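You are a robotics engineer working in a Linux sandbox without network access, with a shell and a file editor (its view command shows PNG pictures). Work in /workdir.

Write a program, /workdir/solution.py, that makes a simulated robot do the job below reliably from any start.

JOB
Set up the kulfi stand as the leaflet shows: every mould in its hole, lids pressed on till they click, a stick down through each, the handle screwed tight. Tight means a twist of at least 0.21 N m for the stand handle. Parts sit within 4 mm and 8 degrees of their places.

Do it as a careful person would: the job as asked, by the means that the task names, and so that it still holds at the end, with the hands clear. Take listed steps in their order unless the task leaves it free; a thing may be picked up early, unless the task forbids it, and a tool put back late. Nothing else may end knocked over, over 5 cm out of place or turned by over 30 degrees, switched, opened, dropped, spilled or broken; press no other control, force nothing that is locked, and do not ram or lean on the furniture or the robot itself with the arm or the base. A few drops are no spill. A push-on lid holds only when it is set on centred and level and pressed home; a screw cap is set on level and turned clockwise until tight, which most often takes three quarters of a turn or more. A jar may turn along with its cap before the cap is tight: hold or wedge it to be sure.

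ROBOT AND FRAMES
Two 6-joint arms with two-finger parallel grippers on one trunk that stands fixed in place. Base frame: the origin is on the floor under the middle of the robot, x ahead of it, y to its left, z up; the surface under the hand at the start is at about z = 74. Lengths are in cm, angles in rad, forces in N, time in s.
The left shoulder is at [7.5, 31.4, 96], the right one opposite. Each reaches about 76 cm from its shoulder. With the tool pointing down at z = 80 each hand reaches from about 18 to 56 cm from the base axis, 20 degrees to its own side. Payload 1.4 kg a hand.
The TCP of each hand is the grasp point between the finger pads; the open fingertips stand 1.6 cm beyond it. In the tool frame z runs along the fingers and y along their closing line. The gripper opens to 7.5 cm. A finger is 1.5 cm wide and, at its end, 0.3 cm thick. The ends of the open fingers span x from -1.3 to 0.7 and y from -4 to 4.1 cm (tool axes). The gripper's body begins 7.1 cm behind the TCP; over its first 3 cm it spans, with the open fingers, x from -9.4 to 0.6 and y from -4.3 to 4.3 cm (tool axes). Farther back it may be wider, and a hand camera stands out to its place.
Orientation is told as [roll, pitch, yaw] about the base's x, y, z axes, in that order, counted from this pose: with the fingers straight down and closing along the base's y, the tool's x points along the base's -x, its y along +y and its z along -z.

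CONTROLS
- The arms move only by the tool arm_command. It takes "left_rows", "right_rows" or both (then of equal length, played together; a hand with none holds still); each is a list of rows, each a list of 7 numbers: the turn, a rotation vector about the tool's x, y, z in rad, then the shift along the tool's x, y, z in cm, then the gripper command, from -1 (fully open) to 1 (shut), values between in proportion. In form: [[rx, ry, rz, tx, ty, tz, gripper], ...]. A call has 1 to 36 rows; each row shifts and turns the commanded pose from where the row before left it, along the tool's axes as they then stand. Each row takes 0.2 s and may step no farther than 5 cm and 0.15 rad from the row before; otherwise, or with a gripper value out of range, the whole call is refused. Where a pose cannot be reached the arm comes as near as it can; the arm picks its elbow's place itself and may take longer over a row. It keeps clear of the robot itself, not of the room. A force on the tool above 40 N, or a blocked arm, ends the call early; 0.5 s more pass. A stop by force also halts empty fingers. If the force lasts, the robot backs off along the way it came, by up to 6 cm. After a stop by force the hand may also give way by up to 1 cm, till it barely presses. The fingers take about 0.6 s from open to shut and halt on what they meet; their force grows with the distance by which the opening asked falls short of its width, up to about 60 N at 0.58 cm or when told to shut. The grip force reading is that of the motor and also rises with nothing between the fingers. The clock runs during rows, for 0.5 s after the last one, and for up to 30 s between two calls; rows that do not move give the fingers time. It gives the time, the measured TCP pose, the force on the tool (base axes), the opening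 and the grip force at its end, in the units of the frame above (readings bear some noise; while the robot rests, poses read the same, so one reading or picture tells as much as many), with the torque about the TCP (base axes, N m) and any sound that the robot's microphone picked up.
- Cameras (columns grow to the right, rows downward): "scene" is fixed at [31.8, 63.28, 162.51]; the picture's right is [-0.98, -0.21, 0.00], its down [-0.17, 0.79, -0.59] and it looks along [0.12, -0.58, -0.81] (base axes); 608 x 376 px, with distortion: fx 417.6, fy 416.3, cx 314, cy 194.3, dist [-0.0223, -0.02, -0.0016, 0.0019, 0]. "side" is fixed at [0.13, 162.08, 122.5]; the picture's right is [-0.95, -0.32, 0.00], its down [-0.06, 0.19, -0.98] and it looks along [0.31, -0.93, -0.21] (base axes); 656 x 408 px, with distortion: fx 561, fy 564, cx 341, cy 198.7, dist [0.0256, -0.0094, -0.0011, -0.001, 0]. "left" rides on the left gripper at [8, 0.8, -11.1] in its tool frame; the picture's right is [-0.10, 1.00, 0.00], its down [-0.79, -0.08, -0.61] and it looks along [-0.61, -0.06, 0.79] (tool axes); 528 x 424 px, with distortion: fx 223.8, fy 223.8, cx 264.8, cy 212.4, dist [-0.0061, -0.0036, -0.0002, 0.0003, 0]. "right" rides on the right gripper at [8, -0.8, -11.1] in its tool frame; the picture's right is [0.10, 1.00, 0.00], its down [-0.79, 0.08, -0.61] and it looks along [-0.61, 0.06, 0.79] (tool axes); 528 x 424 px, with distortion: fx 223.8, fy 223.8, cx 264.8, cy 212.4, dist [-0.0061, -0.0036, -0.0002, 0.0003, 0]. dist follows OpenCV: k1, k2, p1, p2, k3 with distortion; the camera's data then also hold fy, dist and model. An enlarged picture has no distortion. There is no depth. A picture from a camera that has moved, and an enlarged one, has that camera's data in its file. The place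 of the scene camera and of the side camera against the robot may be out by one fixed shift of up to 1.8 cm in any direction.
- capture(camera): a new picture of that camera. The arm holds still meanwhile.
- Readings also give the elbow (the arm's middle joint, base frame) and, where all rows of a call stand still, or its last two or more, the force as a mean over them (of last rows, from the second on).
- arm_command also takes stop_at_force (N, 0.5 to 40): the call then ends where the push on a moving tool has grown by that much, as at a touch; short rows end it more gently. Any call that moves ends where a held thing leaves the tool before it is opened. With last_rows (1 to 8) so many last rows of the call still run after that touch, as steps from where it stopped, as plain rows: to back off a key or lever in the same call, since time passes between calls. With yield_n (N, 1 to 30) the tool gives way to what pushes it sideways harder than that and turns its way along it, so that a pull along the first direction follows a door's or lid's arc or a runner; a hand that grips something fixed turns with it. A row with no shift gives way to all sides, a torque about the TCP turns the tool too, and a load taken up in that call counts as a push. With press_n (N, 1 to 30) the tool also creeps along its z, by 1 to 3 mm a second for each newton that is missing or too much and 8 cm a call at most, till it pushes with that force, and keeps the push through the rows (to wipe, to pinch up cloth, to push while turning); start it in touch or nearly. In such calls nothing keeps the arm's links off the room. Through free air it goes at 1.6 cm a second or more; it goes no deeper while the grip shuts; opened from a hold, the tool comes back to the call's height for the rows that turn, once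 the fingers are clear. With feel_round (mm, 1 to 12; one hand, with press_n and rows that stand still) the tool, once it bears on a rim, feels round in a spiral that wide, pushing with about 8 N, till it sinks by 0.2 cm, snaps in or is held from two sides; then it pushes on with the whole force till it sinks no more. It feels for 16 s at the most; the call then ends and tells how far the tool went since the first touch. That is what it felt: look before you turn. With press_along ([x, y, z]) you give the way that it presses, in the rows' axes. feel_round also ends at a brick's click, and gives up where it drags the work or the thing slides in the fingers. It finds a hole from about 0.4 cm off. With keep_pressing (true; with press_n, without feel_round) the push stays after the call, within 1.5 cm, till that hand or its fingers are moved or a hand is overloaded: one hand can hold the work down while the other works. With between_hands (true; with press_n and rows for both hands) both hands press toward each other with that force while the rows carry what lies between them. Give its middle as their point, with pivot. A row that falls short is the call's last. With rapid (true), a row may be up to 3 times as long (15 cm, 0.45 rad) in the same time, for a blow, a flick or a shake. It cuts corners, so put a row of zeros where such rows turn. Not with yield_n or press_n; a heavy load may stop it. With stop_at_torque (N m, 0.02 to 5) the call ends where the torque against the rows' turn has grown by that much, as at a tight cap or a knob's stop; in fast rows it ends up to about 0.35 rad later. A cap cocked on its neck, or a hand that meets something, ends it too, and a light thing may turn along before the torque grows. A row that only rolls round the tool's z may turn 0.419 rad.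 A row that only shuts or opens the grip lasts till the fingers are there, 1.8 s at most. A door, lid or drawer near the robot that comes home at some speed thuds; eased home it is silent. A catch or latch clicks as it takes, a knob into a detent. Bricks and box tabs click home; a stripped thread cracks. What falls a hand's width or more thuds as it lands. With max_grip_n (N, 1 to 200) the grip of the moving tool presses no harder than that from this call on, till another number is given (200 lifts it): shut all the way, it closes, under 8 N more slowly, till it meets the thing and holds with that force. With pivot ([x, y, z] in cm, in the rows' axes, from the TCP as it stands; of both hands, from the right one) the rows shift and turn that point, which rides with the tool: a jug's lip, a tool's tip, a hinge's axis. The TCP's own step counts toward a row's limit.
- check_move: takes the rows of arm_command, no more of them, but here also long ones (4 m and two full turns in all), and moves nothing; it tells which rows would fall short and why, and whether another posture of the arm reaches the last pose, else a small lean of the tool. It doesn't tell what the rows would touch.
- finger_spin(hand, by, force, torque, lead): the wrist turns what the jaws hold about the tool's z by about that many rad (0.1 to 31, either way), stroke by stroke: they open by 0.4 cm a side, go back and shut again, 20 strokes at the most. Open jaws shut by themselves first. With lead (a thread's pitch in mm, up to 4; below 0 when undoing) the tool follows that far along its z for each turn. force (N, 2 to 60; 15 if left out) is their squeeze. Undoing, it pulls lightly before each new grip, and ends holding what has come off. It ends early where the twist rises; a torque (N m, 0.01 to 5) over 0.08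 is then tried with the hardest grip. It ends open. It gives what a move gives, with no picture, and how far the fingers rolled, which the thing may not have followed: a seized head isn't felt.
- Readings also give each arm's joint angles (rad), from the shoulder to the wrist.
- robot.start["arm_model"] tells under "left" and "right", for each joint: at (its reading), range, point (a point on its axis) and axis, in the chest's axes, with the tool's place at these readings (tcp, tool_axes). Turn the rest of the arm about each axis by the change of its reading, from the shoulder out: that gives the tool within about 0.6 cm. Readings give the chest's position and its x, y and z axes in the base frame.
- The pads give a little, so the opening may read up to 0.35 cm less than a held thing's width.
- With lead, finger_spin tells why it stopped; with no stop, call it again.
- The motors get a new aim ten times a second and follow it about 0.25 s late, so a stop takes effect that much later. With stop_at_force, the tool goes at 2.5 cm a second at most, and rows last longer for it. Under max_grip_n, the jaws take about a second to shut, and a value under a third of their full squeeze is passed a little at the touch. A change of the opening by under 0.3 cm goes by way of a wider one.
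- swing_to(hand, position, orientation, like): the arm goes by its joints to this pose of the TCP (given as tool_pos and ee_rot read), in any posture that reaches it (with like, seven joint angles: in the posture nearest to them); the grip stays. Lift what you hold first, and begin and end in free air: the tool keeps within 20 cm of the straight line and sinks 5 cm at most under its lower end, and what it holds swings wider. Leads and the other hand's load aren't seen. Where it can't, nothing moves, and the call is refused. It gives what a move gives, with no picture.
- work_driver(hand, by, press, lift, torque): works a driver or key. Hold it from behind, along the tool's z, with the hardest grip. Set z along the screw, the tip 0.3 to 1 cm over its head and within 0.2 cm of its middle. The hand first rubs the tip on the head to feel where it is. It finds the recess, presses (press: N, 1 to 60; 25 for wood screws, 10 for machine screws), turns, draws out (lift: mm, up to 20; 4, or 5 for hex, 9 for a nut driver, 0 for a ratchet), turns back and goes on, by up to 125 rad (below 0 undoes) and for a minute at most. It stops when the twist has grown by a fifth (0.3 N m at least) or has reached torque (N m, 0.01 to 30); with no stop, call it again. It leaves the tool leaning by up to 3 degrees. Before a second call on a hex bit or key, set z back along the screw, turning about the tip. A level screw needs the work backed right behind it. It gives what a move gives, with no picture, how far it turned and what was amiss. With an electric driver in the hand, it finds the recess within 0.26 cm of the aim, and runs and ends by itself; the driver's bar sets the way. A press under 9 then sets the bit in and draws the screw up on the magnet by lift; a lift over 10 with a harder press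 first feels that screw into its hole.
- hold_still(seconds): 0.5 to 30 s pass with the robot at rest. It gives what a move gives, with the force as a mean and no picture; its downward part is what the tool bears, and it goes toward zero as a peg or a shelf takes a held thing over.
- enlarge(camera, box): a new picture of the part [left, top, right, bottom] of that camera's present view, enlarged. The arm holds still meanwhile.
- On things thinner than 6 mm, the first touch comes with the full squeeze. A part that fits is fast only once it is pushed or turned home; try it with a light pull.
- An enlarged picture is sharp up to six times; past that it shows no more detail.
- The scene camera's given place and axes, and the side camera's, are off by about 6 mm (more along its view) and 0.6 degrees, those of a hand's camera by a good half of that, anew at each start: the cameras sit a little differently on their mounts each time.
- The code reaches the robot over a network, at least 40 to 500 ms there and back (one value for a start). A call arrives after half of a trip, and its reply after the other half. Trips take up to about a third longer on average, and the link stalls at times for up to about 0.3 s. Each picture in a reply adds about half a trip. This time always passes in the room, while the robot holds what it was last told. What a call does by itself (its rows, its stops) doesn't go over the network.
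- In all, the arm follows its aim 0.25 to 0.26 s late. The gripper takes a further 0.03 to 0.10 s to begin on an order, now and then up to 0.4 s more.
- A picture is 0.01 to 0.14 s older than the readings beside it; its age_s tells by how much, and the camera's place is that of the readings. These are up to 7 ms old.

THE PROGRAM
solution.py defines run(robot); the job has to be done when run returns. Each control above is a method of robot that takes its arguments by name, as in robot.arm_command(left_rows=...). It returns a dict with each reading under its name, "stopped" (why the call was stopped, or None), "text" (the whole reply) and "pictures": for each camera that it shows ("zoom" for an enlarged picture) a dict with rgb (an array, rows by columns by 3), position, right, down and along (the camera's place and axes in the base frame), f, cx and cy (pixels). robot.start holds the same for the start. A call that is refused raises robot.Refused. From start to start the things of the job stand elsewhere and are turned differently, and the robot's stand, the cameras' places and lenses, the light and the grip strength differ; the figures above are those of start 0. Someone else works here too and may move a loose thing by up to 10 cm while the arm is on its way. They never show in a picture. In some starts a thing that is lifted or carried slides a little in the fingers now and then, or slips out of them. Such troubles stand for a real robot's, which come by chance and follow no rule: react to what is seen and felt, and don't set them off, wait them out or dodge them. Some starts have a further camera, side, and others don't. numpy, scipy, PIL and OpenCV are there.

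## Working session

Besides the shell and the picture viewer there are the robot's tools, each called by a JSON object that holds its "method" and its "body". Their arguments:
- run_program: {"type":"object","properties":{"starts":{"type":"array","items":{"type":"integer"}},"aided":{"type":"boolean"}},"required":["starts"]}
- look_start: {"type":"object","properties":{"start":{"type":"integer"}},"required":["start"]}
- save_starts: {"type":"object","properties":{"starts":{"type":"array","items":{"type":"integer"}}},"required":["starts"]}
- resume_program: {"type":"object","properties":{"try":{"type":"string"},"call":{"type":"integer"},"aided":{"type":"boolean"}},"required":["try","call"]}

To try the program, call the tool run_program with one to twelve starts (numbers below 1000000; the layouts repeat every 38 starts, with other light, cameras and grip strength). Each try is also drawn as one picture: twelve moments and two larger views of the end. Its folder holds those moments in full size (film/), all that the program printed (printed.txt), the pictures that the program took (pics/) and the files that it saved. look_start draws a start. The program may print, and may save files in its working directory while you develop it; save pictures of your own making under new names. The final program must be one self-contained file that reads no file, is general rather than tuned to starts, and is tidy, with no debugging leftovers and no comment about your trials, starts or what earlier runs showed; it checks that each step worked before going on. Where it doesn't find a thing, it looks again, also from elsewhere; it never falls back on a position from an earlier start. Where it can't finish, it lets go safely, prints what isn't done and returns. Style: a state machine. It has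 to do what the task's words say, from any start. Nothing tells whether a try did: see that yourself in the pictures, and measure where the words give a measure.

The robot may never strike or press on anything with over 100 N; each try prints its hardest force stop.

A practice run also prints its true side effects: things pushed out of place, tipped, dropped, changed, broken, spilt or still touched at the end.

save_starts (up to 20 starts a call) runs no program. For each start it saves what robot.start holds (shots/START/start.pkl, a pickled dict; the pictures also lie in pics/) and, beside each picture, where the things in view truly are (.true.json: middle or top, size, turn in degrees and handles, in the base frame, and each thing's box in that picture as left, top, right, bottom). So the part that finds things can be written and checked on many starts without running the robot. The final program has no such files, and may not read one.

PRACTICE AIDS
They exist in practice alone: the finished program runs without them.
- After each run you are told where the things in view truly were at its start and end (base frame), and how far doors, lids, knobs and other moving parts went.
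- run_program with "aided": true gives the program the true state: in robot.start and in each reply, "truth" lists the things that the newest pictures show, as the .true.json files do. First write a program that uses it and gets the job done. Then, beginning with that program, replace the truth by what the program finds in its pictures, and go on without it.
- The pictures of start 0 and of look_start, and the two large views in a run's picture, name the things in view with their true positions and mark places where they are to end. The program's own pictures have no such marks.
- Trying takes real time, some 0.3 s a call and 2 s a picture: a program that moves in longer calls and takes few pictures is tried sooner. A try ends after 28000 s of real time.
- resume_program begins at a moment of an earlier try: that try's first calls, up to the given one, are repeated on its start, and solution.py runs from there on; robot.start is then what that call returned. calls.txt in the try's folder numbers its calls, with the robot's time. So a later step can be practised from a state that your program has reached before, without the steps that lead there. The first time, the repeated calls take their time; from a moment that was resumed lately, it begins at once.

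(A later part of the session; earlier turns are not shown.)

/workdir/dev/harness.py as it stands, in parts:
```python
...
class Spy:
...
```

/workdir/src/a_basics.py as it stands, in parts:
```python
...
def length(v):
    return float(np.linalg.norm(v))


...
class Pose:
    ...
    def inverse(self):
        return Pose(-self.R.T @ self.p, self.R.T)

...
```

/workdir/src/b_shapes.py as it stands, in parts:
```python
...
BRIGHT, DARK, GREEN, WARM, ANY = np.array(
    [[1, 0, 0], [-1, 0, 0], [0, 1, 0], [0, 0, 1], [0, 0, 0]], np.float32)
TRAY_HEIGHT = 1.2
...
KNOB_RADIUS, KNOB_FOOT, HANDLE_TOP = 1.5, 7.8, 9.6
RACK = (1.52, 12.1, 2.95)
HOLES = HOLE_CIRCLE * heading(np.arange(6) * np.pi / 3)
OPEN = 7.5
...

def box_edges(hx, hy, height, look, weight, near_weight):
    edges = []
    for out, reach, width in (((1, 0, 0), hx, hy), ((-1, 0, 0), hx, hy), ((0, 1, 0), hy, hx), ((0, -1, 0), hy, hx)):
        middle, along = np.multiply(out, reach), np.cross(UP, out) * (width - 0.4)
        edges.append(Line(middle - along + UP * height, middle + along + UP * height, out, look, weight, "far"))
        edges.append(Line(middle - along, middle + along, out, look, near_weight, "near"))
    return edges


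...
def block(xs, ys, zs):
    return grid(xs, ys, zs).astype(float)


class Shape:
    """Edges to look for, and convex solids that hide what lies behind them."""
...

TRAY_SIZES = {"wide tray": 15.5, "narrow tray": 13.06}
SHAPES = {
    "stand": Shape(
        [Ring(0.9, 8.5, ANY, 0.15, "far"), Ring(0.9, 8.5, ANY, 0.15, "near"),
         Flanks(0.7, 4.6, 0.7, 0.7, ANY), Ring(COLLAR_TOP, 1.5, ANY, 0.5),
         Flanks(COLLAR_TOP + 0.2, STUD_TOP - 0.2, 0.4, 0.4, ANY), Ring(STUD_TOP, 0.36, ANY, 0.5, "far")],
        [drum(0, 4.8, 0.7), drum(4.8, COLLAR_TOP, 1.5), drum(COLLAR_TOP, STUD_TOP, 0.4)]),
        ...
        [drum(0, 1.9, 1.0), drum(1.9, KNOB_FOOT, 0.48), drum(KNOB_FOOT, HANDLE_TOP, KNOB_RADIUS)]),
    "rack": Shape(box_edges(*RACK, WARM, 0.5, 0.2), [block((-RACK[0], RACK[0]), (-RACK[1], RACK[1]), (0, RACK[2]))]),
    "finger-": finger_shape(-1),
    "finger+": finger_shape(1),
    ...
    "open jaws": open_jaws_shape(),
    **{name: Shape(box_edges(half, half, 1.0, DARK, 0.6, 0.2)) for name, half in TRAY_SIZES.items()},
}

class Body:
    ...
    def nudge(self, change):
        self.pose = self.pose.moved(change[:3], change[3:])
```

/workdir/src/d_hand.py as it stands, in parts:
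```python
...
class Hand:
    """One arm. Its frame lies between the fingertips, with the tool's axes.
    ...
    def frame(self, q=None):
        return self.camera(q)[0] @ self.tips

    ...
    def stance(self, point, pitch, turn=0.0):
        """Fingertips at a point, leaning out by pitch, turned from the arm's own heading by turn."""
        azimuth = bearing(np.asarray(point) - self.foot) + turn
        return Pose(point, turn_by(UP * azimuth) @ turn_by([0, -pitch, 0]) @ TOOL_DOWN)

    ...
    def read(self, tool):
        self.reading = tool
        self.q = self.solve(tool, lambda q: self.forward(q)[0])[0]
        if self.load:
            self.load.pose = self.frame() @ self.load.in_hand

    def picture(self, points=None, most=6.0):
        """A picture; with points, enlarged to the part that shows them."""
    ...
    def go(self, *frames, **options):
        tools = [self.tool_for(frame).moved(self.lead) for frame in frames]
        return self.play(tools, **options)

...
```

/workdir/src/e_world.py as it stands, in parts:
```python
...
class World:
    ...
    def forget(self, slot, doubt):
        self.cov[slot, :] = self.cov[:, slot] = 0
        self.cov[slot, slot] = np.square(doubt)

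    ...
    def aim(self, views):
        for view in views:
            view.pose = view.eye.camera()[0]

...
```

```bash
cd /workdir; cat src/c_view.py src/d_hand.py
```

```text
# ---------------------------------------------------------------- pictures

Marks = namedtuple("Marks", "points uv normal look weight owner")


class View:
    """A picture with its camera."""

    def __init__(self, picture, eye):
        self.eye = eye
        self.rgb = np.ascontiguousarray(picture["rgb"])
        self.size = np.array(self.rgb.shape[1::-1])
        axes = np.array([picture["right"], picture["down"], picture["along"]]).T
        self.pose = Pose(picture["position"], Rotation.from_matrix(axes).as_matrix())
        self.f = np.array([picture["f"], picture.get("fy", picture["f"])])
        self.c = np.array([picture["cx"], picture["cy"]])
        self.dist = np.array(picture.get("dist", np.zeros(5)), float)
        r, g, b = cv2.GaussianBlur(self.rgb.astype(np.float32), (0, 0), 0.6).transpose(2, 0, 1)
        self.channels = np.dstack([0.3 * r + 0.59 * g + 0.11 * b, 1.5 * g - 0.75 * (r + b), r - b])
        self.slopes = {}

    def pixels(self, points):
        X = self.pose.local(points)
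        z = np.maximum(X[..., 2], 0.5)
        x, y = X[..., 0] / z, X[..., 1] / z
        k1, k2, p1, p2, k3 = self.dist
        r2 = np.minimum(x * x + y * y, 3.0)
        g = 1 + r2 * (k1 + r2 * (k2 + r2 * k3))
        return np.stack([x * g + 2 * p1 * x * y + p2 * (r2 + 2 * x * x),
                         y * g + 2 * p2 * x * y + p1 * (r2 + 2 * y * y)], -1) * self.f + self.c

    def inside(self, uv):
        return np.all((uv > 3) & (uv < self.size - 4), -1)

    def per_cm(self, points):
        return self.f[0] / np.maximum(self.pose.local(points)[..., 2], 5.0)

    @staticmethod
    def sample(image, uv):
        spots = uv.reshape(-1, 2).astype(np.float32)
        padded = np.r_[spots, np.zeros((256 - len(spots) % 256, 2), np.float32)].reshape(-1, 256, 2)
        values = cv2.remap(image, padded, None, cv2.INTER_LINEAR, borderMode=cv2.BORDER_REPLICATE)
        return values.reshape(-1, 3)[:len(spots)].reshape(*uv.shape[:-1], 3)

    def hidden(self, points, owner, blockers):
        """Which points lie behind a solid of one of the blockers."""
        hidden = np.zeros(len(points), bool)
        sight = unit(points - self.pose.p)
        for body in blockers:
            middle = body.pose.carry(body.shape.middle) - self.pose.p
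            near = np.flatnonzero(middle @ middle - (sight @ middle) ** 2 < (body.shape.reach + 0.3) ** 2)
            if not len(near):
                continue
            start = body.pose.local(points[near])
            way = body.pose.local(self.pose.p) - start
            own = np.array([owner[i] is body for i in near])
            margin = np.where(own, -0.04, 0.08)[:, None]
            skip = np.where(own, 0.0, 0.3 / np.linalg.norm(way, axis=1))
            for faces in body.shape.faces:
                closing = way @ faces[:, :3].T + 1e-9
                t = (margin - start @ faces[:, :3].T - faces[:, 3]) / closing
                enter = np.maximum(np.where(closing < 0, t, -np.inf).max(1), skip)
                hidden[near] |= enter < np.minimum(np.where(closing > 0, t, np.inf).min(1), 1.0)
        return hidden

    def marks(self, bodies, blockers, spacing=4.0, crop=True):
        """Points on the bodies' edges that this picture should show."""
        rows = []
        for body in bodies:
            eye = body.pose.local(self.pose.p)
            step = spacing / self.per_cm(body.pose.carry(body.shape.middle))
            for edge in body.shape.edges:
                points, along, out = edge.trace(eye, step)
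                count = len(points)
                rows.append((body.pose.carry(points), along @ body.pose.R.T, out @ body.pose.R.T,
                             np.tile(edge.look, (count, 1)), np.full(count, edge.weight), np.full(count, body)))
        points, along, out, look, weight, owner = (np.concatenate(column) for column in zip(*rows))
        uv = self.pixels(points)
        keep = np.flatnonzero((self.inside(uv) | (not crop)) & (self.pose.local(points)[:, 2] > 3))
        keep = keep[~self.hidden(points[keep], owner[keep], blockers)]
        points, uv = points[keep], uv[keep]
        normal = unit(self.pixels(points + 0.01 * along[keep]) - uv)[:, ::-1] * [-1, 1]
        normal *= np.where(np.sum(normal * (self.pixels(points + 0.01 * out[keep]) - uv), 1) < 0, -1, 1)[:, None]
        return Marks(points, uv, normal, look[keep], weight[keep], owner[keep])

    @staticmethod
    def contrast(slope, look):
        """The part of a slope in three channels that counts for an edge of this look."""
        either = np.sqrt(slope ** 2 @ np.float32([1.0, 0.3, 0.3]))
        return np.where(look.any(-1), np.sum(slope * look, -1), either)

    def offsets(self, marks, reach):
        """How far the nearest fitting edge lies from each mark, in pixels, and how clear it is."""
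        span = np.ceil(reach.max()) + 1.5
        steps = np.arange(-span, span + 0.1, 0.5)
        spots = marks.uv[:, None] + steps[:, None] * marks.normal[:, None]
        along = 1.3 * marks.normal[:, None, ::-1] * [-1, 1]
        profile = sum(self.sample(self.channels, spots + k * along) for k in (-1, 0, 1)) / 3
        slope = self.contrast((profile[:, :-4] - profile[:, 4:]) / 2, marks.look[:, None])
        before, here, after, steps = slope[:, :-2], slope[:, 1:-1], slope[:, 2:], steps[3:-3]
        peak = (here >= before) & (here > after) & (here > 1) & (np.abs(steps) <= reach[:, None])
        merit = np.where(peak, np.sqrt(np.abs(here)) * np.exp(-(steps / reach[:, None]) ** 2), 0)
        best = np.arange(len(merit)), merit.argmax(1)
        a, b, c = before[best], here[best], after[best]
        offset = steps[best[1]] + 0.25 * (a - c) / np.minimum(a - 2 * b + c, -1e-3)
        found = merit[best] > 0
        return np.where(found, offset, 0), np.where(found, np.clip((b - 1) / 4, 0, 1), 0)

    def agreement(self, marks, uv, blur):
        """From -1 to 1: how well the picture at uv has the marks' edges."""
        if blur not in self.slopes:
            smooth = cv2.GaussianBlur(self.channels, (0, 0), blur)
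            self.slopes[blur] = [cv2.Sobel(smooth, cv2.CV_32F, *d) * (-blur / 8) for d in ((1, 0), (0, 1))]
        du, dv = (self.sample(slope, uv) for slope in self.slopes[blur])
        nu, nv = marks.normal[:, :1].astype(np.float32), marks.normal[:, 1:].astype(np.float32)
        across = self.contrast(du * nu + dv * nv, marks.look)
        along = self.contrast(dv * nu - du * nv, marks.look) ** 2
        keyed = marks.look.any(-1)
        return (across * np.abs(across) - np.where(keyed, 0, along)) / (across ** 2 + along + np.where(keyed, 20, 4))

    def rate(self, body, shifts, blockers, blur):
        """For each shift of the body: its summed agreement, the weight in view, and the whole weight."""
        marks = self.marks([body], [body], spacing=3 * blur, crop=False)
        if len(marks.uv) < 4:
            return np.zeros(len(shifts)), np.zeros(len(shifts)), 1.0
        rates = np.stack([self.pixels(marks.points + e) - self.pixels(marks.points - e) for e in np.eye(3) / 2])
        uv = marks.uv + np.tensordot(shifts, rates, 1)
        free = ~self.hidden(marks.points, marks.owner, [b for b in blockers if b is not body])
        weight = marks.weight * self.inside(uv) * free
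        return np.sum(weight * self.agreement(marks, uv, blur), 1), weight.sum(1), marks.weight.sum()


# ---------------------------------------------------------------- arms

class Hand:
    """One arm. Its frame lies between the fingertips, with the tool's axes.

    errors: joint zeros (6), sag (3), foot shift (3) and lean (2), camera shift (3) and
    turn (3), and a remainder (6) that holds only near the present pose.
    """
    JOINTS = [0, 1, 3, 4, 5, 6]
    DOUBT = np.r_[0.008, 0.012, 0.008, 0.05, 0.025, 0.04, [0.012] * 3, 1.2, 0.7, 0.5, [0.012] * 2,
                  [0.35] * 3, [0.006] * 3, [0.06] * 3, [0.0025] * 3]

    def __init__(self, robot, side):
        self.robot, self.side, self.partner = robot, side, None
        start = robot.start
        model = start["arm_model"][side]
        chest = Pose(start["chest position"], np.array(start["chest axes"]).T)
        self.q0 = np.array(model["at"])[self.JOINTS]
        self.limits = np.array(model["range"])[self.JOINTS]
        self.hinges = chest.carry(np.array(model["point"])[self.JOINTS])
        self.axes = unit(np.array(model["axis"])[self.JOINTS] @ chest.R.T)
        self.tool0 = chest @ Pose(model["tcp"], Rotation.from_matrix(np.array(model["tool_axes"]).T).as_matrix())
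        self.foot = self.hinges[0]
        self.errors, self.slot = np.zeros(len(self.DOUBT)), None
        self.q, self.load, self.opening, self.travelled = self.q0, None, OPEN, 0.0
        self.note(start)
        self.command, self.lead = self.reading, np.zeros(3)
        self.lens = View(start["pictures"][side], self)
        self.mount = self.reading.inverse() @ self.lens.pose
        self.tips = self.mount.inverse() @ Pose(UP * 1.6)

    # -- kinematics

    def forward(self, q):
        """The tool's pose as the motors would read it, and its change with each joint."""
        link, axes, hinges = Pose(), [], []
        for axis, hinge, angle in zip(self.axes, self.hinges, q - self.q0):
            axes.append(link.R @ axis)
            hinges.append(link.carry(hinge))
            link = link @ Pose().turned(axis * angle, hinge)
        tool = link @ self.tool0
        return tool, np.r_[np.cross(axes, tool.p - np.array(hinges)).T, np.array(axes).T]

    def camera(self, q=None):
        """The camera's true pose, and its change with each of the errors."""
        q, e = self.q if q is None else q, self.errors
        levers = self.forward(q)[1][2, 1:4] / 30
        tool, joints = self.forward(q + e[:6] + np.r_[0, e[6:9] * levers, 0, 0])
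        tool = tool.turned(np.r_[e[12:14], 0], self.foot).moved(e[9:12])
        camera = (tool @ Pose(e[14:17], turn_by(e[17:20])) @ self.mount).moved(e[20:23], e[23:26])

        def turns(axes, pivot):
            return np.r_[np.cross(axes.T, camera.p - pivot).T, axes]

        joints = turns(joints[3:], tool.p) + np.r_[joints[:3], np.zeros((3, 6))]
        return camera, np.c_[joints, joints[:, 1:4] * levers, np.eye(6)[:, :3], turns(np.eye(3)[:, :2], self.foot),
                             np.r_[tool.R, np.zeros((3, 3))], turns(tool.R, tool.p), np.eye(6)]

    def frame(self, q=None):
        return self.camera(q)[0] @ self.tips

    def solve(self, goal, pose_at, q=None):
        """Joint angles at which pose_at gives the goal, and what is left over."""
        q = (self.q if q is None else q).copy()
        scale = np.r_[1, 1, 1, 20, 20, 20]
        for _ in range(40):
            gap = pose_at(q).gap_to(goal) * scale
            if length(gap) < 0.004:
                break
            J = self.forward(q)[1] * scale[:, None]
            step = np.linalg.solve(J.T @ J + 0.1 * np.eye(6), J.T @ gap)
            q += step * min(1.0, 0.3 / np.abs(step).max())
        return q, length(gap)

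    def joints_for(self, frame):
        """Joint angles that put the fingertips at this frame; None if the arm has no room for it."""
        seed = np.array([(bearing(frame.p - self.foot)) * self.axes[0, 2], 0.6, 1.2, 1.0, np.pi / 2, 0.0])
        q, left_over = self.solve(frame, self.frame, seed)
        low, high = self.limits[:, 0] + 0.04, self.limits[:, 1] - 0.04
        low[2] = 0.6
        return q if left_over < 0.05 and np.all((q > low) & (q < high)) else None

    def stance(self, point, pitch, turn=0.0):
        """Fingertips at a point, leaning out by pitch, turned from the arm's own heading by turn."""
        azimuth = bearing(np.asarray(point) - self.foot) + turn
        return Pose(point, turn_by(UP * azimuth) @ turn_by([0, -pitch, 0]) @ TOOL_DOWN)

    def bodies(self):
        frame = self.frame()
        return [Body("palm", frame)] + [
            Body(name, frame @ Pose([0, side * self.width / 2, 0])) for name, side in (("finger-", -1), ("finger+", 1))]

    def nudge(self, change):
        self.errors = self.errors + change

    # -- readings

    def note(self, reply):
        turn = Rotation.from_euler("xyz", reply[self.side + "_ee_rot"]).as_matrix()
        self.q = np.array(reply[self.side + "_joint angles"])[self.JOINTS]
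        self.read(Pose(reply[self.side + "_tool_pos"], turn @ TOOL_DOWN))
        self.width = reply[self.side + "_gripper_width"]
        self.force = np.array(reply[self.side + "_contact_force"])
        self.torque = np.array(reply[self.side + "_ft_torque"])
        self.reply = reply

    def read(self, tool):
        self.reading = tool
        self.q = self.solve(tool, lambda q: self.forward(q)[0])[0]
        if self.load:
            self.load.pose = self.frame() @ self.load.in_hand

    def picture(self, points=None, most=6.0):
        """A picture; with points, enlarged to the part that shows them."""
        if points is None:
            picture = self.robot.capture(camera=self.side)["pictures"][self.side]
        else:
            self.lens.pose = self.camera()[0]
            uv, size = self.lens.pixels(np.asarray(points)), self.lens.size
            half = size / 2 * np.clip((np.ptp(uv, axis=0) / size).max(), 1 / most, 1.0)
            middle = np.clip((uv.min(0) + uv.max(0)) / 2, half, size - half)
            box = [int(v) for v in np.r_[np.ceil(middle - half), np.floor(middle + half)]]
            picture = self.robot.enlarge(camera=self.side, box=box)["pictures"]["zoom"]
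        view = View(picture, self)
        self.read(view.pose @ self.mount.inverse())
        return view

    # -- motion

    def play(self, tools, step=2.5, turn=0.1, rest=0, **options):
        """Commands the tool along straight lines through these poses, as the motors read them."""
        grip = float(np.clip(1 - 2 * self.opening / OPEN, -1, 1))
        rows, poses, here = [], [], self.command
        for tool in tools:
            gap = here.gap_to(tool)
            count = int(max(np.ceil(length(gap[:3]) / step), np.ceil(length(gap[3:]) / turn), 1))
            for _ in range(count):
                rows.append([float(v) for v in np.r_[gap[3:] @ here.R, gap[:3] @ here.R] / count] + [grip])
                here = here.moved(gap[:3] / count, gap[3:] / count)
                poses.append(here)
            self.travelled += length(gap[:3]) + 20 * length(gap[3:])
        rows += [[0.0] * 6 + [grip]] * rest
        poses += [here] * rest
        for first in range(0, len(rows), 36):
            reply = self.robot.arm_command(**{self.side + "_rows": rows[first:first + 36]}, **options)
            self.note(reply)
            self.partner.note(reply)
            self.command = poses[min(first + 36, len(rows)) - 1]
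            if reply["stopped"] or "press_n" in options:
                self.command, self.lead = self.reading, np.zeros(3)
            if reply["stopped"]:
                break
        return reply

    def tool_for(self, frame):
        q = self.joints_for(frame)
        if q is None:
            raise Trouble(f"the {self.side} hand cannot reach {frame.p.round(1)}")
        return self.forward(q)[0]

    def go(self, *frames, **options):
        tools = [self.tool_for(frame).moved(self.lead) for frame in frames]
        return self.play(tools, **options)

    def settle(self, frame, within=0.05, point=(0, 0, 0), height=0.12, tries=6):
        """Makes up for the joints' friction until a point of the hand is where the frame has it."""
        for _ in range(tries):
            miss = frame.carry(point) - self.frame().carry(point)
            if length(miss[:2]) < within and abs(miss[2]) < height:
                return True
            self.lead = np.clip(self.lead + miss, -1.0, 1.0)
            self.go(frame, rest=1)
        return False

    def grip(self, opening, force=None):
        self.opening = opening
        options = {"max_grip_n": force} if force else {}
        return self.play([], rest=7 if force else 4, **options)
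```

```bash
cd /workdir; cat src/e_world.py dev/harness.py dev/t1.py dev/mont.py
```

```text
# ---------------------------------------------------------------- what stands where

class World:
    """The things' poses and the arms' errors, with their joint uncertainty."""

    def __init__(self, hands):
        self.hands, self.bodies = hands, []
        self.cov = np.zeros((0, 0))
        for hand in hands:
            self.enrol(hand, Hand.DOUBT)

    def enrol(self, member, doubt):
        size = len(self.cov)
        member.slot = np.arange(size, size + len(doubt))
        self.cov = np.pad(self.cov, (0, len(doubt)))
        self.forget(member.slot, doubt)

    def forget(self, slot, doubt):
        self.cov[slot, :] = self.cov[:, slot] = 0
        self.cov[slot, slot] = np.square(doubt)

    def add(self, body, doubt):
        self.bodies.append(body)
        self.enrol(body, doubt)
        return body

    def drop(self, body):
        self.bodies.remove(body)

    def loosen(self, bodies, shift=0.0, spin=0.0, lean=0.0, rise=0.0, pivot=None):
        """Allows that these bodies have moved, all as one."""
        pivot = bodies[0].p if pivot is None else pivot
        effect = np.zeros((len(self.cov), 6))
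        for body in bodies:
            effect[body.slot] = np.eye(6)
            effect[body.slot[:3], 3:] = np.cross(np.eye(3), body.p - pivot).T
        effect *= [shift, shift, rise, lean, lean, spin]
        self.cov += effect @ effect.T

    def of_kind(self, kind):
        return [body for body in self.bodies if body.kind == kind]

    def blockers(self):
        return [body for body in self.bodies if body.shape.solids] + [b for h in self.hands for b in h.bodies()]

    def floor_at(self, point):
        for tray in self.bodies:
            if tray.kind in TRAY_SIZES and np.abs(tray.pose.local(point)[:2]).max() < TRAY_SIZES[tray.kind]:
                return TABLE + TRAY_HEIGHT
        return TABLE

    def aim(self, views):
        for view in views:
            view.pose = view.eye.camera()[0]

    def fit(self, views, bodies=None, rounds=(3.0, 2.0, 1.2, 0.6, 0.3, 0.0)):
        """Brings the things and the arms' errors in line with the edges in these pictures."""
        bodies = self.bodies if bodies is None else bodies
        for hand in self.hands:
            remainder = hand.slot[20:]
            if hand.travelled > 6:
                hand.errors[20:] = 0
                self.forget(remainder, Hand.DOUBT[20:])
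                self.cov[hand.slot, hand.slot] += (0.01 * Hand.DOUBT) ** 2
            else:
                self.cov[remainder, remainder] += (0.5 * Hand.DOUBT[20:]) ** 2
            hand.travelled = 0.0
        for body in self.bodies:
            self.cov[body.slot[:2], body.slot[:2]] += 0.004 ** 2
        known, change = np.linalg.inv(self.cov), np.zeros(len(self.cov))
        for sigmas in rounds:
            cameras = {hand: hand.camera() for hand in self.hands}
            for hand in self.hands:
                if hand.load:
                    hand.load.pose = hand.frame() @ hand.load.in_hand
            self.aim(views)
            blockers, seen, pull = self.blockers(), np.zeros_like(known), np.zeros(len(known))
            for view in views:
                marks = view.marks(bodies, blockers)
                if not len(marks.uv):
                    continue
                J = self.sensitivity(view, marks, cameras)
                grain = 0.5 + 0.015 * view.per_cm(marks.points)
                reach = np.clip(sigmas * np.sqrt(np.sum(J @ self.cov * J, 1)), 3 * grain, 24)
                offset, clarity = view.offsets(marks, reach)
                weight = marks.weight * clarity / (1 + (3 * offset / reach) ** 2) / (grain * reach / 1.5 / grain) ** 2
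                seen += J.T @ (J * weight[:, None])
                pull += J.T @ (weight * offset)
            step = np.linalg.solve(known + seen, pull - known @ change)
            change += step
            for body in self.bodies:
                body.nudge(step[body.slot])
                if body.holder:
                    body.in_hand = (cameras[body.holder][0] @ body.holder.tips).inverse() @ body.pose
            for hand in self.hands:
                hand.nudge(step[hand.slot])
                hand.read(hand.reading)
        self.cov = np.linalg.inv(known + seen)
        self.cov = (self.cov + self.cov.T) / 2
        self.judge(views, bodies)

    def sensitivity(self, view, marks, cameras):
        """How each mark moves across its edge with each unknown."""
        slope = np.stack([np.sum((view.pixels(marks.points + 0.01 * e) - marks.uv) * marks.normal, 1) * 100
                          for e in np.eye(3)], 1)

        def rigid(rows, pivot):
            return np.c_[slope[rows], np.cross(marks.points[rows] - pivot, slope[rows])]

        J = np.zeros((len(slope), len(self.cov)))
        camera, effect = cameras[view.eye]
        J[:, view.eye.slot] = -rigid(slice(None), camera.p) @ effect
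        for body in set(marks.owner):
            rows = np.flatnonzero(marks.owner == body)
            J[np.ix_(rows, body.slot)] = rigid(rows, body.p)
            if body.holder:
                camera, effect = cameras[body.holder]
                J[np.ix_(rows, body.holder.slot)] += rigid(rows, camera.p) @ effect
        return J

    def judge(self, views, bodies):
        """Notes for each body how much of it should show, and how well the pictures bear it out."""
        self.aim(views)
        blockers, total = self.blockers(), {body: np.zeros(2) for body in bodies}
        for view in views:
            marks = view.marks(bodies, blockers)
            if len(marks.uv):
                agreement = view.agreement(marks, marks.uv, 1.0)
                for body in set(marks.owner):
                    rows = marks.owner == body
                    total[body] += [marks.weight[rows] @ agreement[rows], marks.weight[rows].sum()]
        for body, (agreed, weight) in total.items():
            body.support, body.shown = agreed / max(weight, 1e-6), weight

    def best_shift(self, views, body, shifts, blur=1.0, blockers=None):
        """The shift at which the body fits the pictures best, and how well."""
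        blockers = self.blockers() if blockers is None else blockers
        agreed, shown, whole = (sum(part) for part in zip(*(v.rate(body, shifts, blockers, blur) for v in views)))
        score = agreed / np.maximum(shown, 0.6 * whole / len(views))
        return shifts[score.argmax()], float(score.max())

    def candidates(self, views, kind, centre, radius, spins=(0.0,), blur=1.5, z=None, step=0.3):
        """Places within radius of centre where an upright thing of this kind may stand, the best first."""
        self.aim(views)
        blockers = [b for b in self.blockers() if b.kind != kind or b.holder]
        tile = 10 * step
        shifts = grid(np.arange(-5, 6) * step, np.arange(-5, 6) * step, [0.0])
        found = []
        offsets = np.arange(-np.ceil(radius / tile), np.ceil(radius / tile) + 1) * tile
        for middle in flat(centre) + grid(offsets, offsets, [0.0]):
            middle[2] = self.floor_at(middle) if z is None else z
            if length(flat(middle - centre)) > radius + tile / 2 or not any(v.inside(v.pixels(middle)) for v in views):
                continue
            for spin in spins:
                body = Body(kind, Pose(middle, turn_by(UP * spin)))
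                shift, score = self.best_shift(views, body, shifts, blur, blockers)
                found.append((score, body.pose.moved(shift)))
        found.sort(key=lambda item: -item[0])
        apart = []
        for score, pose in found:
            if all(length(flat(pose.p - other.p)) > 2.0 for _, other in apart):
                apart.append((score, pose))
        return apart




# ======== development harness ========
import pickle as _pk, time as _tm, os as _os
np.set_printoptions(precision=2, suppress=True, linewidth=220)
class Spy:
    def __init__(s, robot):
        s._r = robot; s.start = robot.start; s.Refused = robot.Refused; s.n = 0; s.truth = robot.start.get('truth'); s.t = 0
        s.f = open('calls.pkl', 'wb'); s._save('start', {}, robot.start)
    def _save(s, name, k, r):
        q = dict(r)
        if name != 'start': q['pictures'] = {c: {a: b for a, b in p.items() if a != 'rgb'} for c, p in r.get('pictures', {}).items()}
        _pk.dump((name, k, q), s.f); s.f.flush()
    def __getattr__(s, name):
        def call(**k):
            r = getattr(s._r, name)(**k); s.n += 1; s._save(name, k, r); s.truth = r.get('truth', s.truth); s.t = r.get('time', s.t)
            extra = [l for l in r['text'].split('\n') if not l.startswith(('left', 'right', 'time', 'chest'))] if name not in ('enlarge', 'capture') else []
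            if r.get('stopped') or extra: log('   [%s] stopped=%s %s' % (name, r.get('stopped'), extra))
            return r
        return call
_LOG = []; SPY = []
def log(*a):
    if not _LOG: _LOG.append(open('log.txt', 'w'))
    print('%4d %6.1f' % ((SPY[0].n, SPY[0].t) if SPY else (0, 0)), *a, file=_LOG[0], flush=True)
def overlay(world, view, bodies=None, scale=1):
    im = cv2.resize(view.rgb, None, fx=scale, fy=scale, interpolation=cv2.INTER_CUBIC)
    m = view.marks(world.bodies if bodies is None else bodies, world.blockers())
    for u in m.uv:
        x, y = np.round((u + .5) * scale - .5).astype(int); im[max(y - (scale > 1), 0):y + 1, max(x - (scale > 1), 0):x + 1] = (255, 0, 0)
    return im
_fit = World.fit
def _fit_spy(self, views, bodies=None, **k):
    _fit(self, views, bodies, **k)
    if SPY:
        _os.makedirs('ov', exist_ok=True)
        cv2.imwrite('ov/%04d.jpg' % SPY[0].n, np.hstack([overlay(self, v, bodies)[:424, :, ::-1] for v in views]), [cv2.IMWRITE_JPEG_QUALITY, 88, cv2.IMWRITE_JPEG_SAMPLING_FACTOR, cv2.IMWRITE_JPEG_SAMPLING_FACTOR_444])
World.fit = _fit_spy
import sys,glob,pickle,time
src=''.join(open(f).read() for f in sorted(glob.glob('/workdir/src/[a-e]_*.py')))+open('/workdir/dev/harness.py').read()
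exec(src)
from mont import mont
class Fake:
    def __init__(s,st): s.start=st
s=int(sys.argv[1]); L=pickle.load(open(f'/workdir/runs/007_start{s}/log.pkl','rb')); rb=Fake(L[0]['r']); E=[e for e in L if e['tag']=='view']
H={h:Hand(rb,h) for h in('right','left')}; W=World(list(H.values())); out=[]
def view(e):
    h=H[e['h']]; h.note(e['rd']); v=View(e['r']['pictures'][e['h']],h); h.read(v.pose@h.mount.inverse()); h.travelled=99; return v
for side,i,kind,c in (('right',2,'wide tray',(47,-21,74)),('left',17,'narrow tray',(44,31,74))):
    v=view(E[i]); t=time.time()
    C=W.candidates([v],kind,np.array(c,float),10,np.radians([-12,-6,0,6,12]),4.0,TABLE,0.8); print(kind,[(round(a,2),b.p) for a,b in C[:3]],time.time()-t)
    b=W.add(Body(kind,C[0][1]),[1.5,1.5,.01,1e-3,1e-3,.1]); t=time.time(); W.fit([v],[b],rounds=(3,3,2,1.2,.6,.3,0)); print(b.p,b.support,time.time()-t)
    for kind in (('lid','plate','handle','stand') if side=='right' else ('mould','stand','rack','stick')):
        t=time.time(); C=W.candidates([v],kind,np.array(c,float) if kind!='stand' else np.array([50,6,74.]),20 if kind!='stand' else 12,np.radians(np.arange(0,60,10)) if kind=='plate' else (0.,)); print(kind,[(round(a,2),*b.p[:2].round(1).tolist()) for a,b in C[:8 if kind in('lid','mould','stick') else 3]],round(time.time()-t,1))
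    out.append(overlay(W,v,None,2))
mont(out,'/workdir/pics/a.png',2,.9)
import sys,glob
from PIL import Image,ImageDraw
def mont(fs,out,cols=3,scale=1):
    ims=[Image.open(f) if isinstance(f,str) else Image.fromarray(f) for f in fs]
    if scale!=1: ims=[i.resize((int(i.width*scale),int(i.height*scale)),Image.LANCZOS) for i in ims]
    w=max(i.width for i in ims);h=max(i.height for i in ims)
    im=Image.new('RGB',(w*cols,h*((len(ims)+cols-1)//cols)))
    for k,i in enumerate(ims):
        im.paste(i,((k%cols)*w,(k//cols)*h))
        if isinstance(fs[k],str): ImageDraw.Draw(im).text(((k%cols)*w+3,(k//cols)*h+3),fs[k].split('/')[-1],fill=(255,255,0))
    im.save(out)
if __name__=='__main__': mont(sys.argv[3:],sys.argv[1],int(sys.argv[2]))
```

View /workdir/start0/pics/000_scene.png

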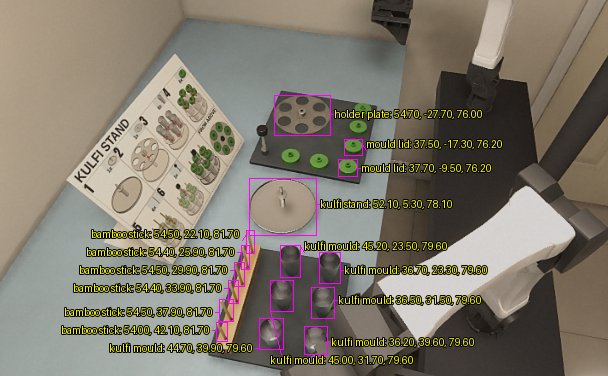

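```bash
cd /workdir; export OMP_NUM_THREADS=1; python dev/mont.py pics/a.png 2 shots/0/pics/*left.png shots/0/pics/*right.png shots/5/pics/*left.png shots/5/pics/*right.png 2>&1; ls shots/0 shots/0/pics; python - <<'E'
import json
print(json.dumps(json.load(open('/workdir/shots/0/pics/000_scene.true.json')))[:3000])
E
```

```text
shots/0:
pics
start.pkl

shots/0/pics:
000_left.json
000_left.png
000_left.true.json
000_right.json
000_right.png
000_right.true.json
000_scene.json
000_scene.png
000_scene.true.json
000_side.json
000_side.png
000_side.true.json
{"time_s": 0.0, "things": [{"name": "kulfi stand", "centre": [52.1, 5.3, 78.1], "size": [17.2, 17.2, 8.2], "yaw": -90.0, "tilt": 0, "foot_top_z": [74.0, 82.2], "box": [249, 178, 316, 235]}, {"name": "holder plate", "centre": [54.7, -27.7, 76.0], "size": [17.2, 17.2, 1.6], "yaw": -78.0, "tilt": 0, "foot_top_z": [75.2, 76.8], "box": [274, 95, 330, 135]}, {"name": "kulfi mould", "centre": [36.2, 39.6, 79.6], "size": [4.4, 4.4, 8.8], "yaw": -89.0, "tilt": 0, "foot_top_z": [75.2, 84.0], "box": [304, 326, 327, 354]}, {"name": "kulfi mould", "centre": [36.5, 31.5, 79.6], "size": [4.4, 4.4, 8.8], "yaw": -89.0, "tilt": 0, "foot_top_z": [75.2, 84.0], "box": [311, 287, 334, 318]}, {"name": "kulfi mould", "centre": [36.7, 23.3, 79.6], "size": [4.4, 4.4, 8.8], "yaw": -89.0, "tilt": 0, "foot_top_z": [75.2, 84.0], "box": [319, 252, 340, 283]}, {"name": "kulfi mould", "centre": [44.7, 39.9, 79.6], "size": [4.4, 4.4, 8.8], "yaw": -89.0, "tilt": 0, "foot_top_z": [75.2, 84.0], "box": [259, 318, 283, 349]}, {"name": "kulfi mould", "centre": [45.0, 31.7, 79.6], "size": [4.4, 4.4, 8.8], "yaw": -89.0, "tilt": 0, "foot_top_z": [75.2, 84.0], "box": [270, 280, 293, 311]}, {"name": "kulfi mould", "centre": [45.2, 23.5, 79.6], "size": [4.4, 4.4, 8.8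], "yaw": -89.0, "tilt": 0, "foot_top_z": [75.2, 84.0], "box": [280, 245, 300, 277]}, {"name": "bamboo stick", "centre": [54.0, 42.1, 81.7], "size": [0.6, 0.5, 13.0], "yaw": -89.0, "tilt": 2, "foot_top_z": [75.2, 88.2], "box": [216, 322, 227, 341]}, {"name": "bamboo stick", "centre": [54.5, 37.9, 81.7], "size": [0.6, 0.5, 13.0], "yaw": -89.0, "tilt": 2, "foot_top_z": [75.2, 88.2], "box": [219, 299, 233, 321]}, {"name": "bamboo stick", "centre": [54.4, 33.9, 81.7], "size": [0.6, 0.5, 13.0], "yaw": -89.0, "tilt": 0, "foot_top_z": [75.2, 88.2], "box": [228, 280, 238, 303]}, {"name": "bamboo stick", "centre": [54.5, 29.9, 81.7], "size": [0.6, 0.5, 13.0], "yaw": -89.0, "tilt": 0, "foot_top_z": [75.2, 88.2], "box": [234, 262, 244, 286]}, {"name": "bamboo stick", "centre": [54.4, 25.9, 81.7], "size": [0.6, 0.5, 13.0], "yaw": -89.0, "tilt": 2, "foot_top_z": [75.2, 88.2], "box": [241, 245, 249, 269]}, {"name": "bamboo stick", "centre": [54.5, 22.1, 81.7], "size": [0.6, 0.5, 13.0], "yaw": -89.0, "tilt": 2, "foot_top_z": [75.2, 88.2], "box": [246, 230, 254, 253]}, {"name": "mould lid", "centre": [37.7, -9.5, 76.2], "size": [5.0, 5.0, 2.0], "yaw": -92.0, "tilt": 0, "foot_top_z": [75.2, 77.2], "box": [338, 159, 357, 176]}, {"name": "mould lid", "centre": [37.5, -17.3, 76.2], "size": [5.0, 5.0, 2.0], "yaw": -92.0, "tilt": 0, "foot_top_z": [75.2, 77.2], "box": [344, 139, 362, 155]}]}
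```

View /workdir/pics/a.png

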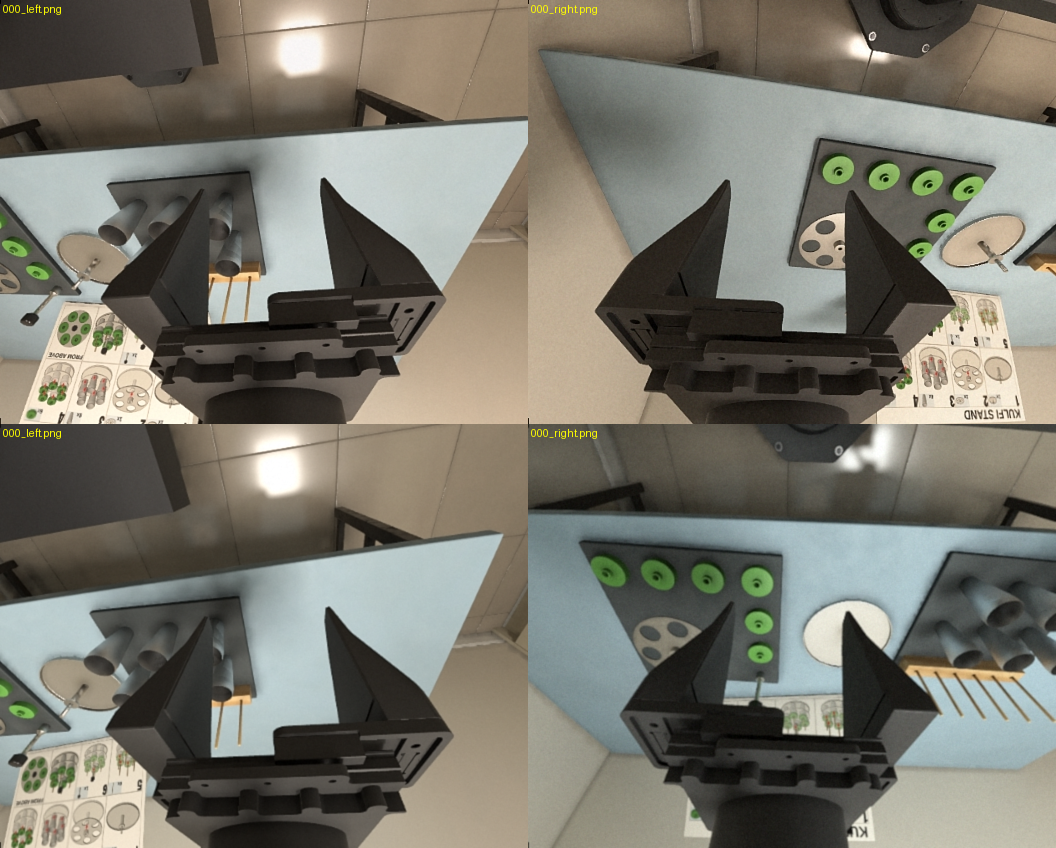

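```bash
cd /workdir; ls runs/008_start9 runs/008_start9/pics | head -40; head -12 runs/008_start9/calls.txt | cut -c1-200; cat runs/008_start9/pics/$(ls runs/008_start9/pics | grep json | grep -v true | tail -1); python - <<'E'
import json,glob,collections
c=collections.Counter()
for f in glob.glob('/workdir/shots/*/pics/*.true.json'):
    for t in json.load(open(f))['things']: c[t['name']]+=1
print(c)
E
```

```text
runs/008_start9:
calls.txt
film
film.png
log.pkl
pics
printed.txt
solution.py

runs/008_start9/pics:
000_left.json
000_left.png
000_right.json
000_right.png
000_scene.json
000_scene.png
000_side.json
000_side.png
006_right.json
006_right.png
007_zoom.json
007_zoom.png
011_right.json
011_right.png
014_right.json
014_right.png
015_zoom.json
015_zoom.png
019_right.json
019_right.png
022_right.json
022_right.png
026_right.json
026_right.png
027_zoom.json
027_zoom.png
034_left.json
034_left.png
035_zoom.json
035_zoom.png
1 3.8 s arm_command
2 5.6 s arm_command
3 6.4 s arm_command
4 8.0 s hold_still
5 8.1 s capture
6 8.2 s enlarge
7 9.3 s arm_command
8 10.9 s hold_still
9 11.0 s capture
10 12.0 s arm_command
11 13.6 s hold_still
12 13.7 s capture
{"position": [36.72, 27.35, 100.39], "right": [0.9958, -0.0672, 0.0633], "down": [-0.076, -0.2083, 0.9751], "along": [-0.0523, -0.9757, -0.2125], "f": 668.8, "cx": 266.4, "cy": 399.7, "age_s": 0.026}Counter({'kulfi mould': 912, 'bamboo stick': 912, 'mould lid': 304, 'kulfi stand': 152, 'holder plate': 152})
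```

```bash
cd /workdir; python - <<'E'
import re
p='src/b_shapes.py'; s=open(p).read()
s=s.replace('''def box_edges(hx, hy, height, look, weight, near_weight):
    edges = []
    for out, reach, width in (((1, 0, 0), hx, hy), ((-1, 0, 0), hx, hy), ((0, 1, 0), hy, hx), ((0, -1, 0), hy, hx)):
        middle, along = np.multiply(out, reach), np.cross(UP, out) * (width - 0.4)
''','''def box_edges(hx, hy, height, look, weight, near_weight, centre=(0, 0, 0)):
    edges = []
    for out, reach, width in (((1, 0, 0), hx, hy), ((-1, 0, 0), hx, hy), ((0, 1, 0), hy, hx), ((0, -1, 0), hy, hx)):
        middle, along = np.multiply(out, reach) + centre, np.cross(UP, out) * (width - 0.4)
''')
s=s.replace('''    "rack": Shape(box_edges(*RACK, WARM, 0.5, 0.2), [block((-RACK[0], RACK[0]), (-RACK[1], RACK[1]), (0, RACK[2]))]),
''','''    "wide tray": Shape(tray_edges("wide tray")),
    "narrow tray": Shape(
        tray_edges("narrow tray")[2:] + box_edges(*RACK, WARM, 0.5, 0.2, RACK_AT),
        [block((-RACK[0], RACK[0]), (-RACK[1], RACK[1]), (0, RACK[2])) + RACK_AT]),
''')
s=s.replace('''    **{name: Shape(box_edges(half, half, 1.0, DARK, 0.6, 0.2)) for name, half in TRAY_SIZES.items()},
''','')
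s=s.replace('''TRAY_SIZES = {"wide tray": 15.5, "narrow tray": 13.06}
SHAPES''','''def tray_edges(kind):
    return box_edges(TRAY_SIZES[kind], TRAY_SIZES[kind], 1.0, DARK, 0.6, 0.2)


SHAPES''')
s=s.replace('''RACK = (1.52, 12.1, 2.95)
''','''TRAY_SIZES = {"wide tray": 15.5, "narrow tray": 13.06}
RACK, RACK_AT = (1.52, 12.1, 2.95), (9.55, 0, TRAY_HEIGHT)
''')
open(p,'w').write(s)

p='src/e_world.py'; s=open(p).read()
old=s[s.index('    def fit(self'):s.index('        known, change =')]
new='''    def pictures(self, hands, points=None):
        """New pictures; what has moved since the last ones is a little less sure."""
        for hand in self.hands:
            remainder = hand.slot[20:]
            if hand.travelled > 6:
                hand.errors[20:] = 0
                self.forget(remainder, Hand.DOUBT[20:])
                self.cov[hand.slot, hand.slot] += (0.01 * Hand.DOUBT) ** 2
            elif hand.travelled:
                self.cov[remainder, remainder] += (0.5 * Hand.DOUBT[20:]) ** 2
            hand.travelled = 0.0
            hand.read(hand.reading)
        for body in self.bodies:
            self.cov[body.slot[:2], body.slot[:2]] += 0.004 ** 2
        return [hand.picture(points) for hand in hands]

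    def correct(self, step):
        for body in self.bodies:
            body.nudge(step[body.slot])
            if body.holder:
                body.in_hand = body.holder.frame().inverse() @ body.pose
        for hand in self.hands:
            hand.errors = hand.errors + step[hand.slot]
            hand.read(hand.reading)

    def pin(self, view, body, place):
        """Takes in that the body shows on the line of sight to this place."""
        camera, effect = view.eye.camera()
        ray = place - camera.p
        across = np.eye(3)[:2] - np.outer(ray[:2] / ray[2], UP)
        H = np.zeros((2, len(self.cov)))
        H[:, body.slot[:3]] = across
        H[:, view.eye.slot] = -across @ (effect[:3] + np.cross(effect[3:].T, ray).T)
        gain = self.cov @ H.T @ np.linalg.inv(H @ self.cov @ H.T + np.eye(2) * (0.008 * length(ray)) ** 2)
        self.cov = self.cov - gain @ H @ self.cov
        self.correct(gain @ across @ (place - body.p))

    def fit(self, views, bodies=None, rounds=(3.0, 2.0, 1.2, 0.6, 0.3, 0.0), blockers=None):
        """Brings the things and the arms' errors in line with the edges in these pictures."""
        bodies = self.bodies if bodies is None else bodies
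'''
s=s.replace(old,new)
s=s.replace('''            for hand in self.hands:
                if hand.load:
                    hand.load.pose = hand.frame() @ hand.load.in_hand
            self.aim(views)
            blockers, seen, pull = self.blockers(), np.zeros_like(known), np.zeros(len(known))
            for view in views:
                marks = view.marks(bodies, blockers)
''','''            self.aim(views)
            solids = self.blockers() if blockers is None else blockers
            seen, pull = np.zeros_like(known), np.zeros(len(known))
            for view in views:
                marks = view.marks(bodies, solids)
''')
s=s.replace('''            for body in self.bodies:
                body.nudge(step[body.slot])
                if body.holder:
                    body.in_hand = (cameras[body.holder][0] @ body.holder.tips).inverse() @ body.pose
            for hand in self.hands:
                hand.nudge(step[hand.slot])
                hand.read(hand.reading)
        self.cov = np.linalg.inv''','''            self.correct(step)
        self.cov = np.linalg.inv''')
s=s.replace("/ (grain * reach / 1.5 / grain) ** 2","/ (reach / 1.5) ** 2")
open(p,'w').write(s)
p='src/d_hand.py'; s=open(p).read()
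s=s.replace('''    def nudge(self, change):
        self.errors = self.errors + change

''','')
open(p,'w').write(s)
E
cat > dev/build.py <<'E'
import sys,glob
src=''.join(open(f).read() for f in sorted(glob.glob('/workdir/src/[a-z]_*.py')))
for f in sys.argv[1:]: src+='\n'+open('/workdir/dev/'+f).read()
open('/workdir/solution.py','w').write(src.rstrip()+'\n')
compile(src,'s','exec'); print(len(src.split('\n')),'lines')
E
cat > dev/e7.py <<'E'
def run(robot):
    robot = Spy(robot); SPY.append(robot)
    R, L = Hand(robot, 'right'), Hand(robot, 'left'); R.partner, L.partner = L, R
    for h, st in ((R, [((30, -23, 98), 24, 0), ((38, -14, 95), 20, -20), ((36, -30, 92), 30, 35), ((40,-8,92),22,10)]), (L, [((28, 31, 100), 24, 0), ((36, 20, 98), 25, 25), ((36, 38, 98), 32, -30), ((38,16,94),22,-10)])):
        for p, a, t in st:
            h.go(h.stance(np.array(p, float), np.radians(a), np.radians(t)), rest=2, step=4, turn=.14)
            h.picture()
        h.go(h.stance(np.array(st[0][0], float), np.radians(24)), rest=2, step=4, turn=.14)
E
python dev/build.py harness.py e7.py
```

```text
833 lines
```

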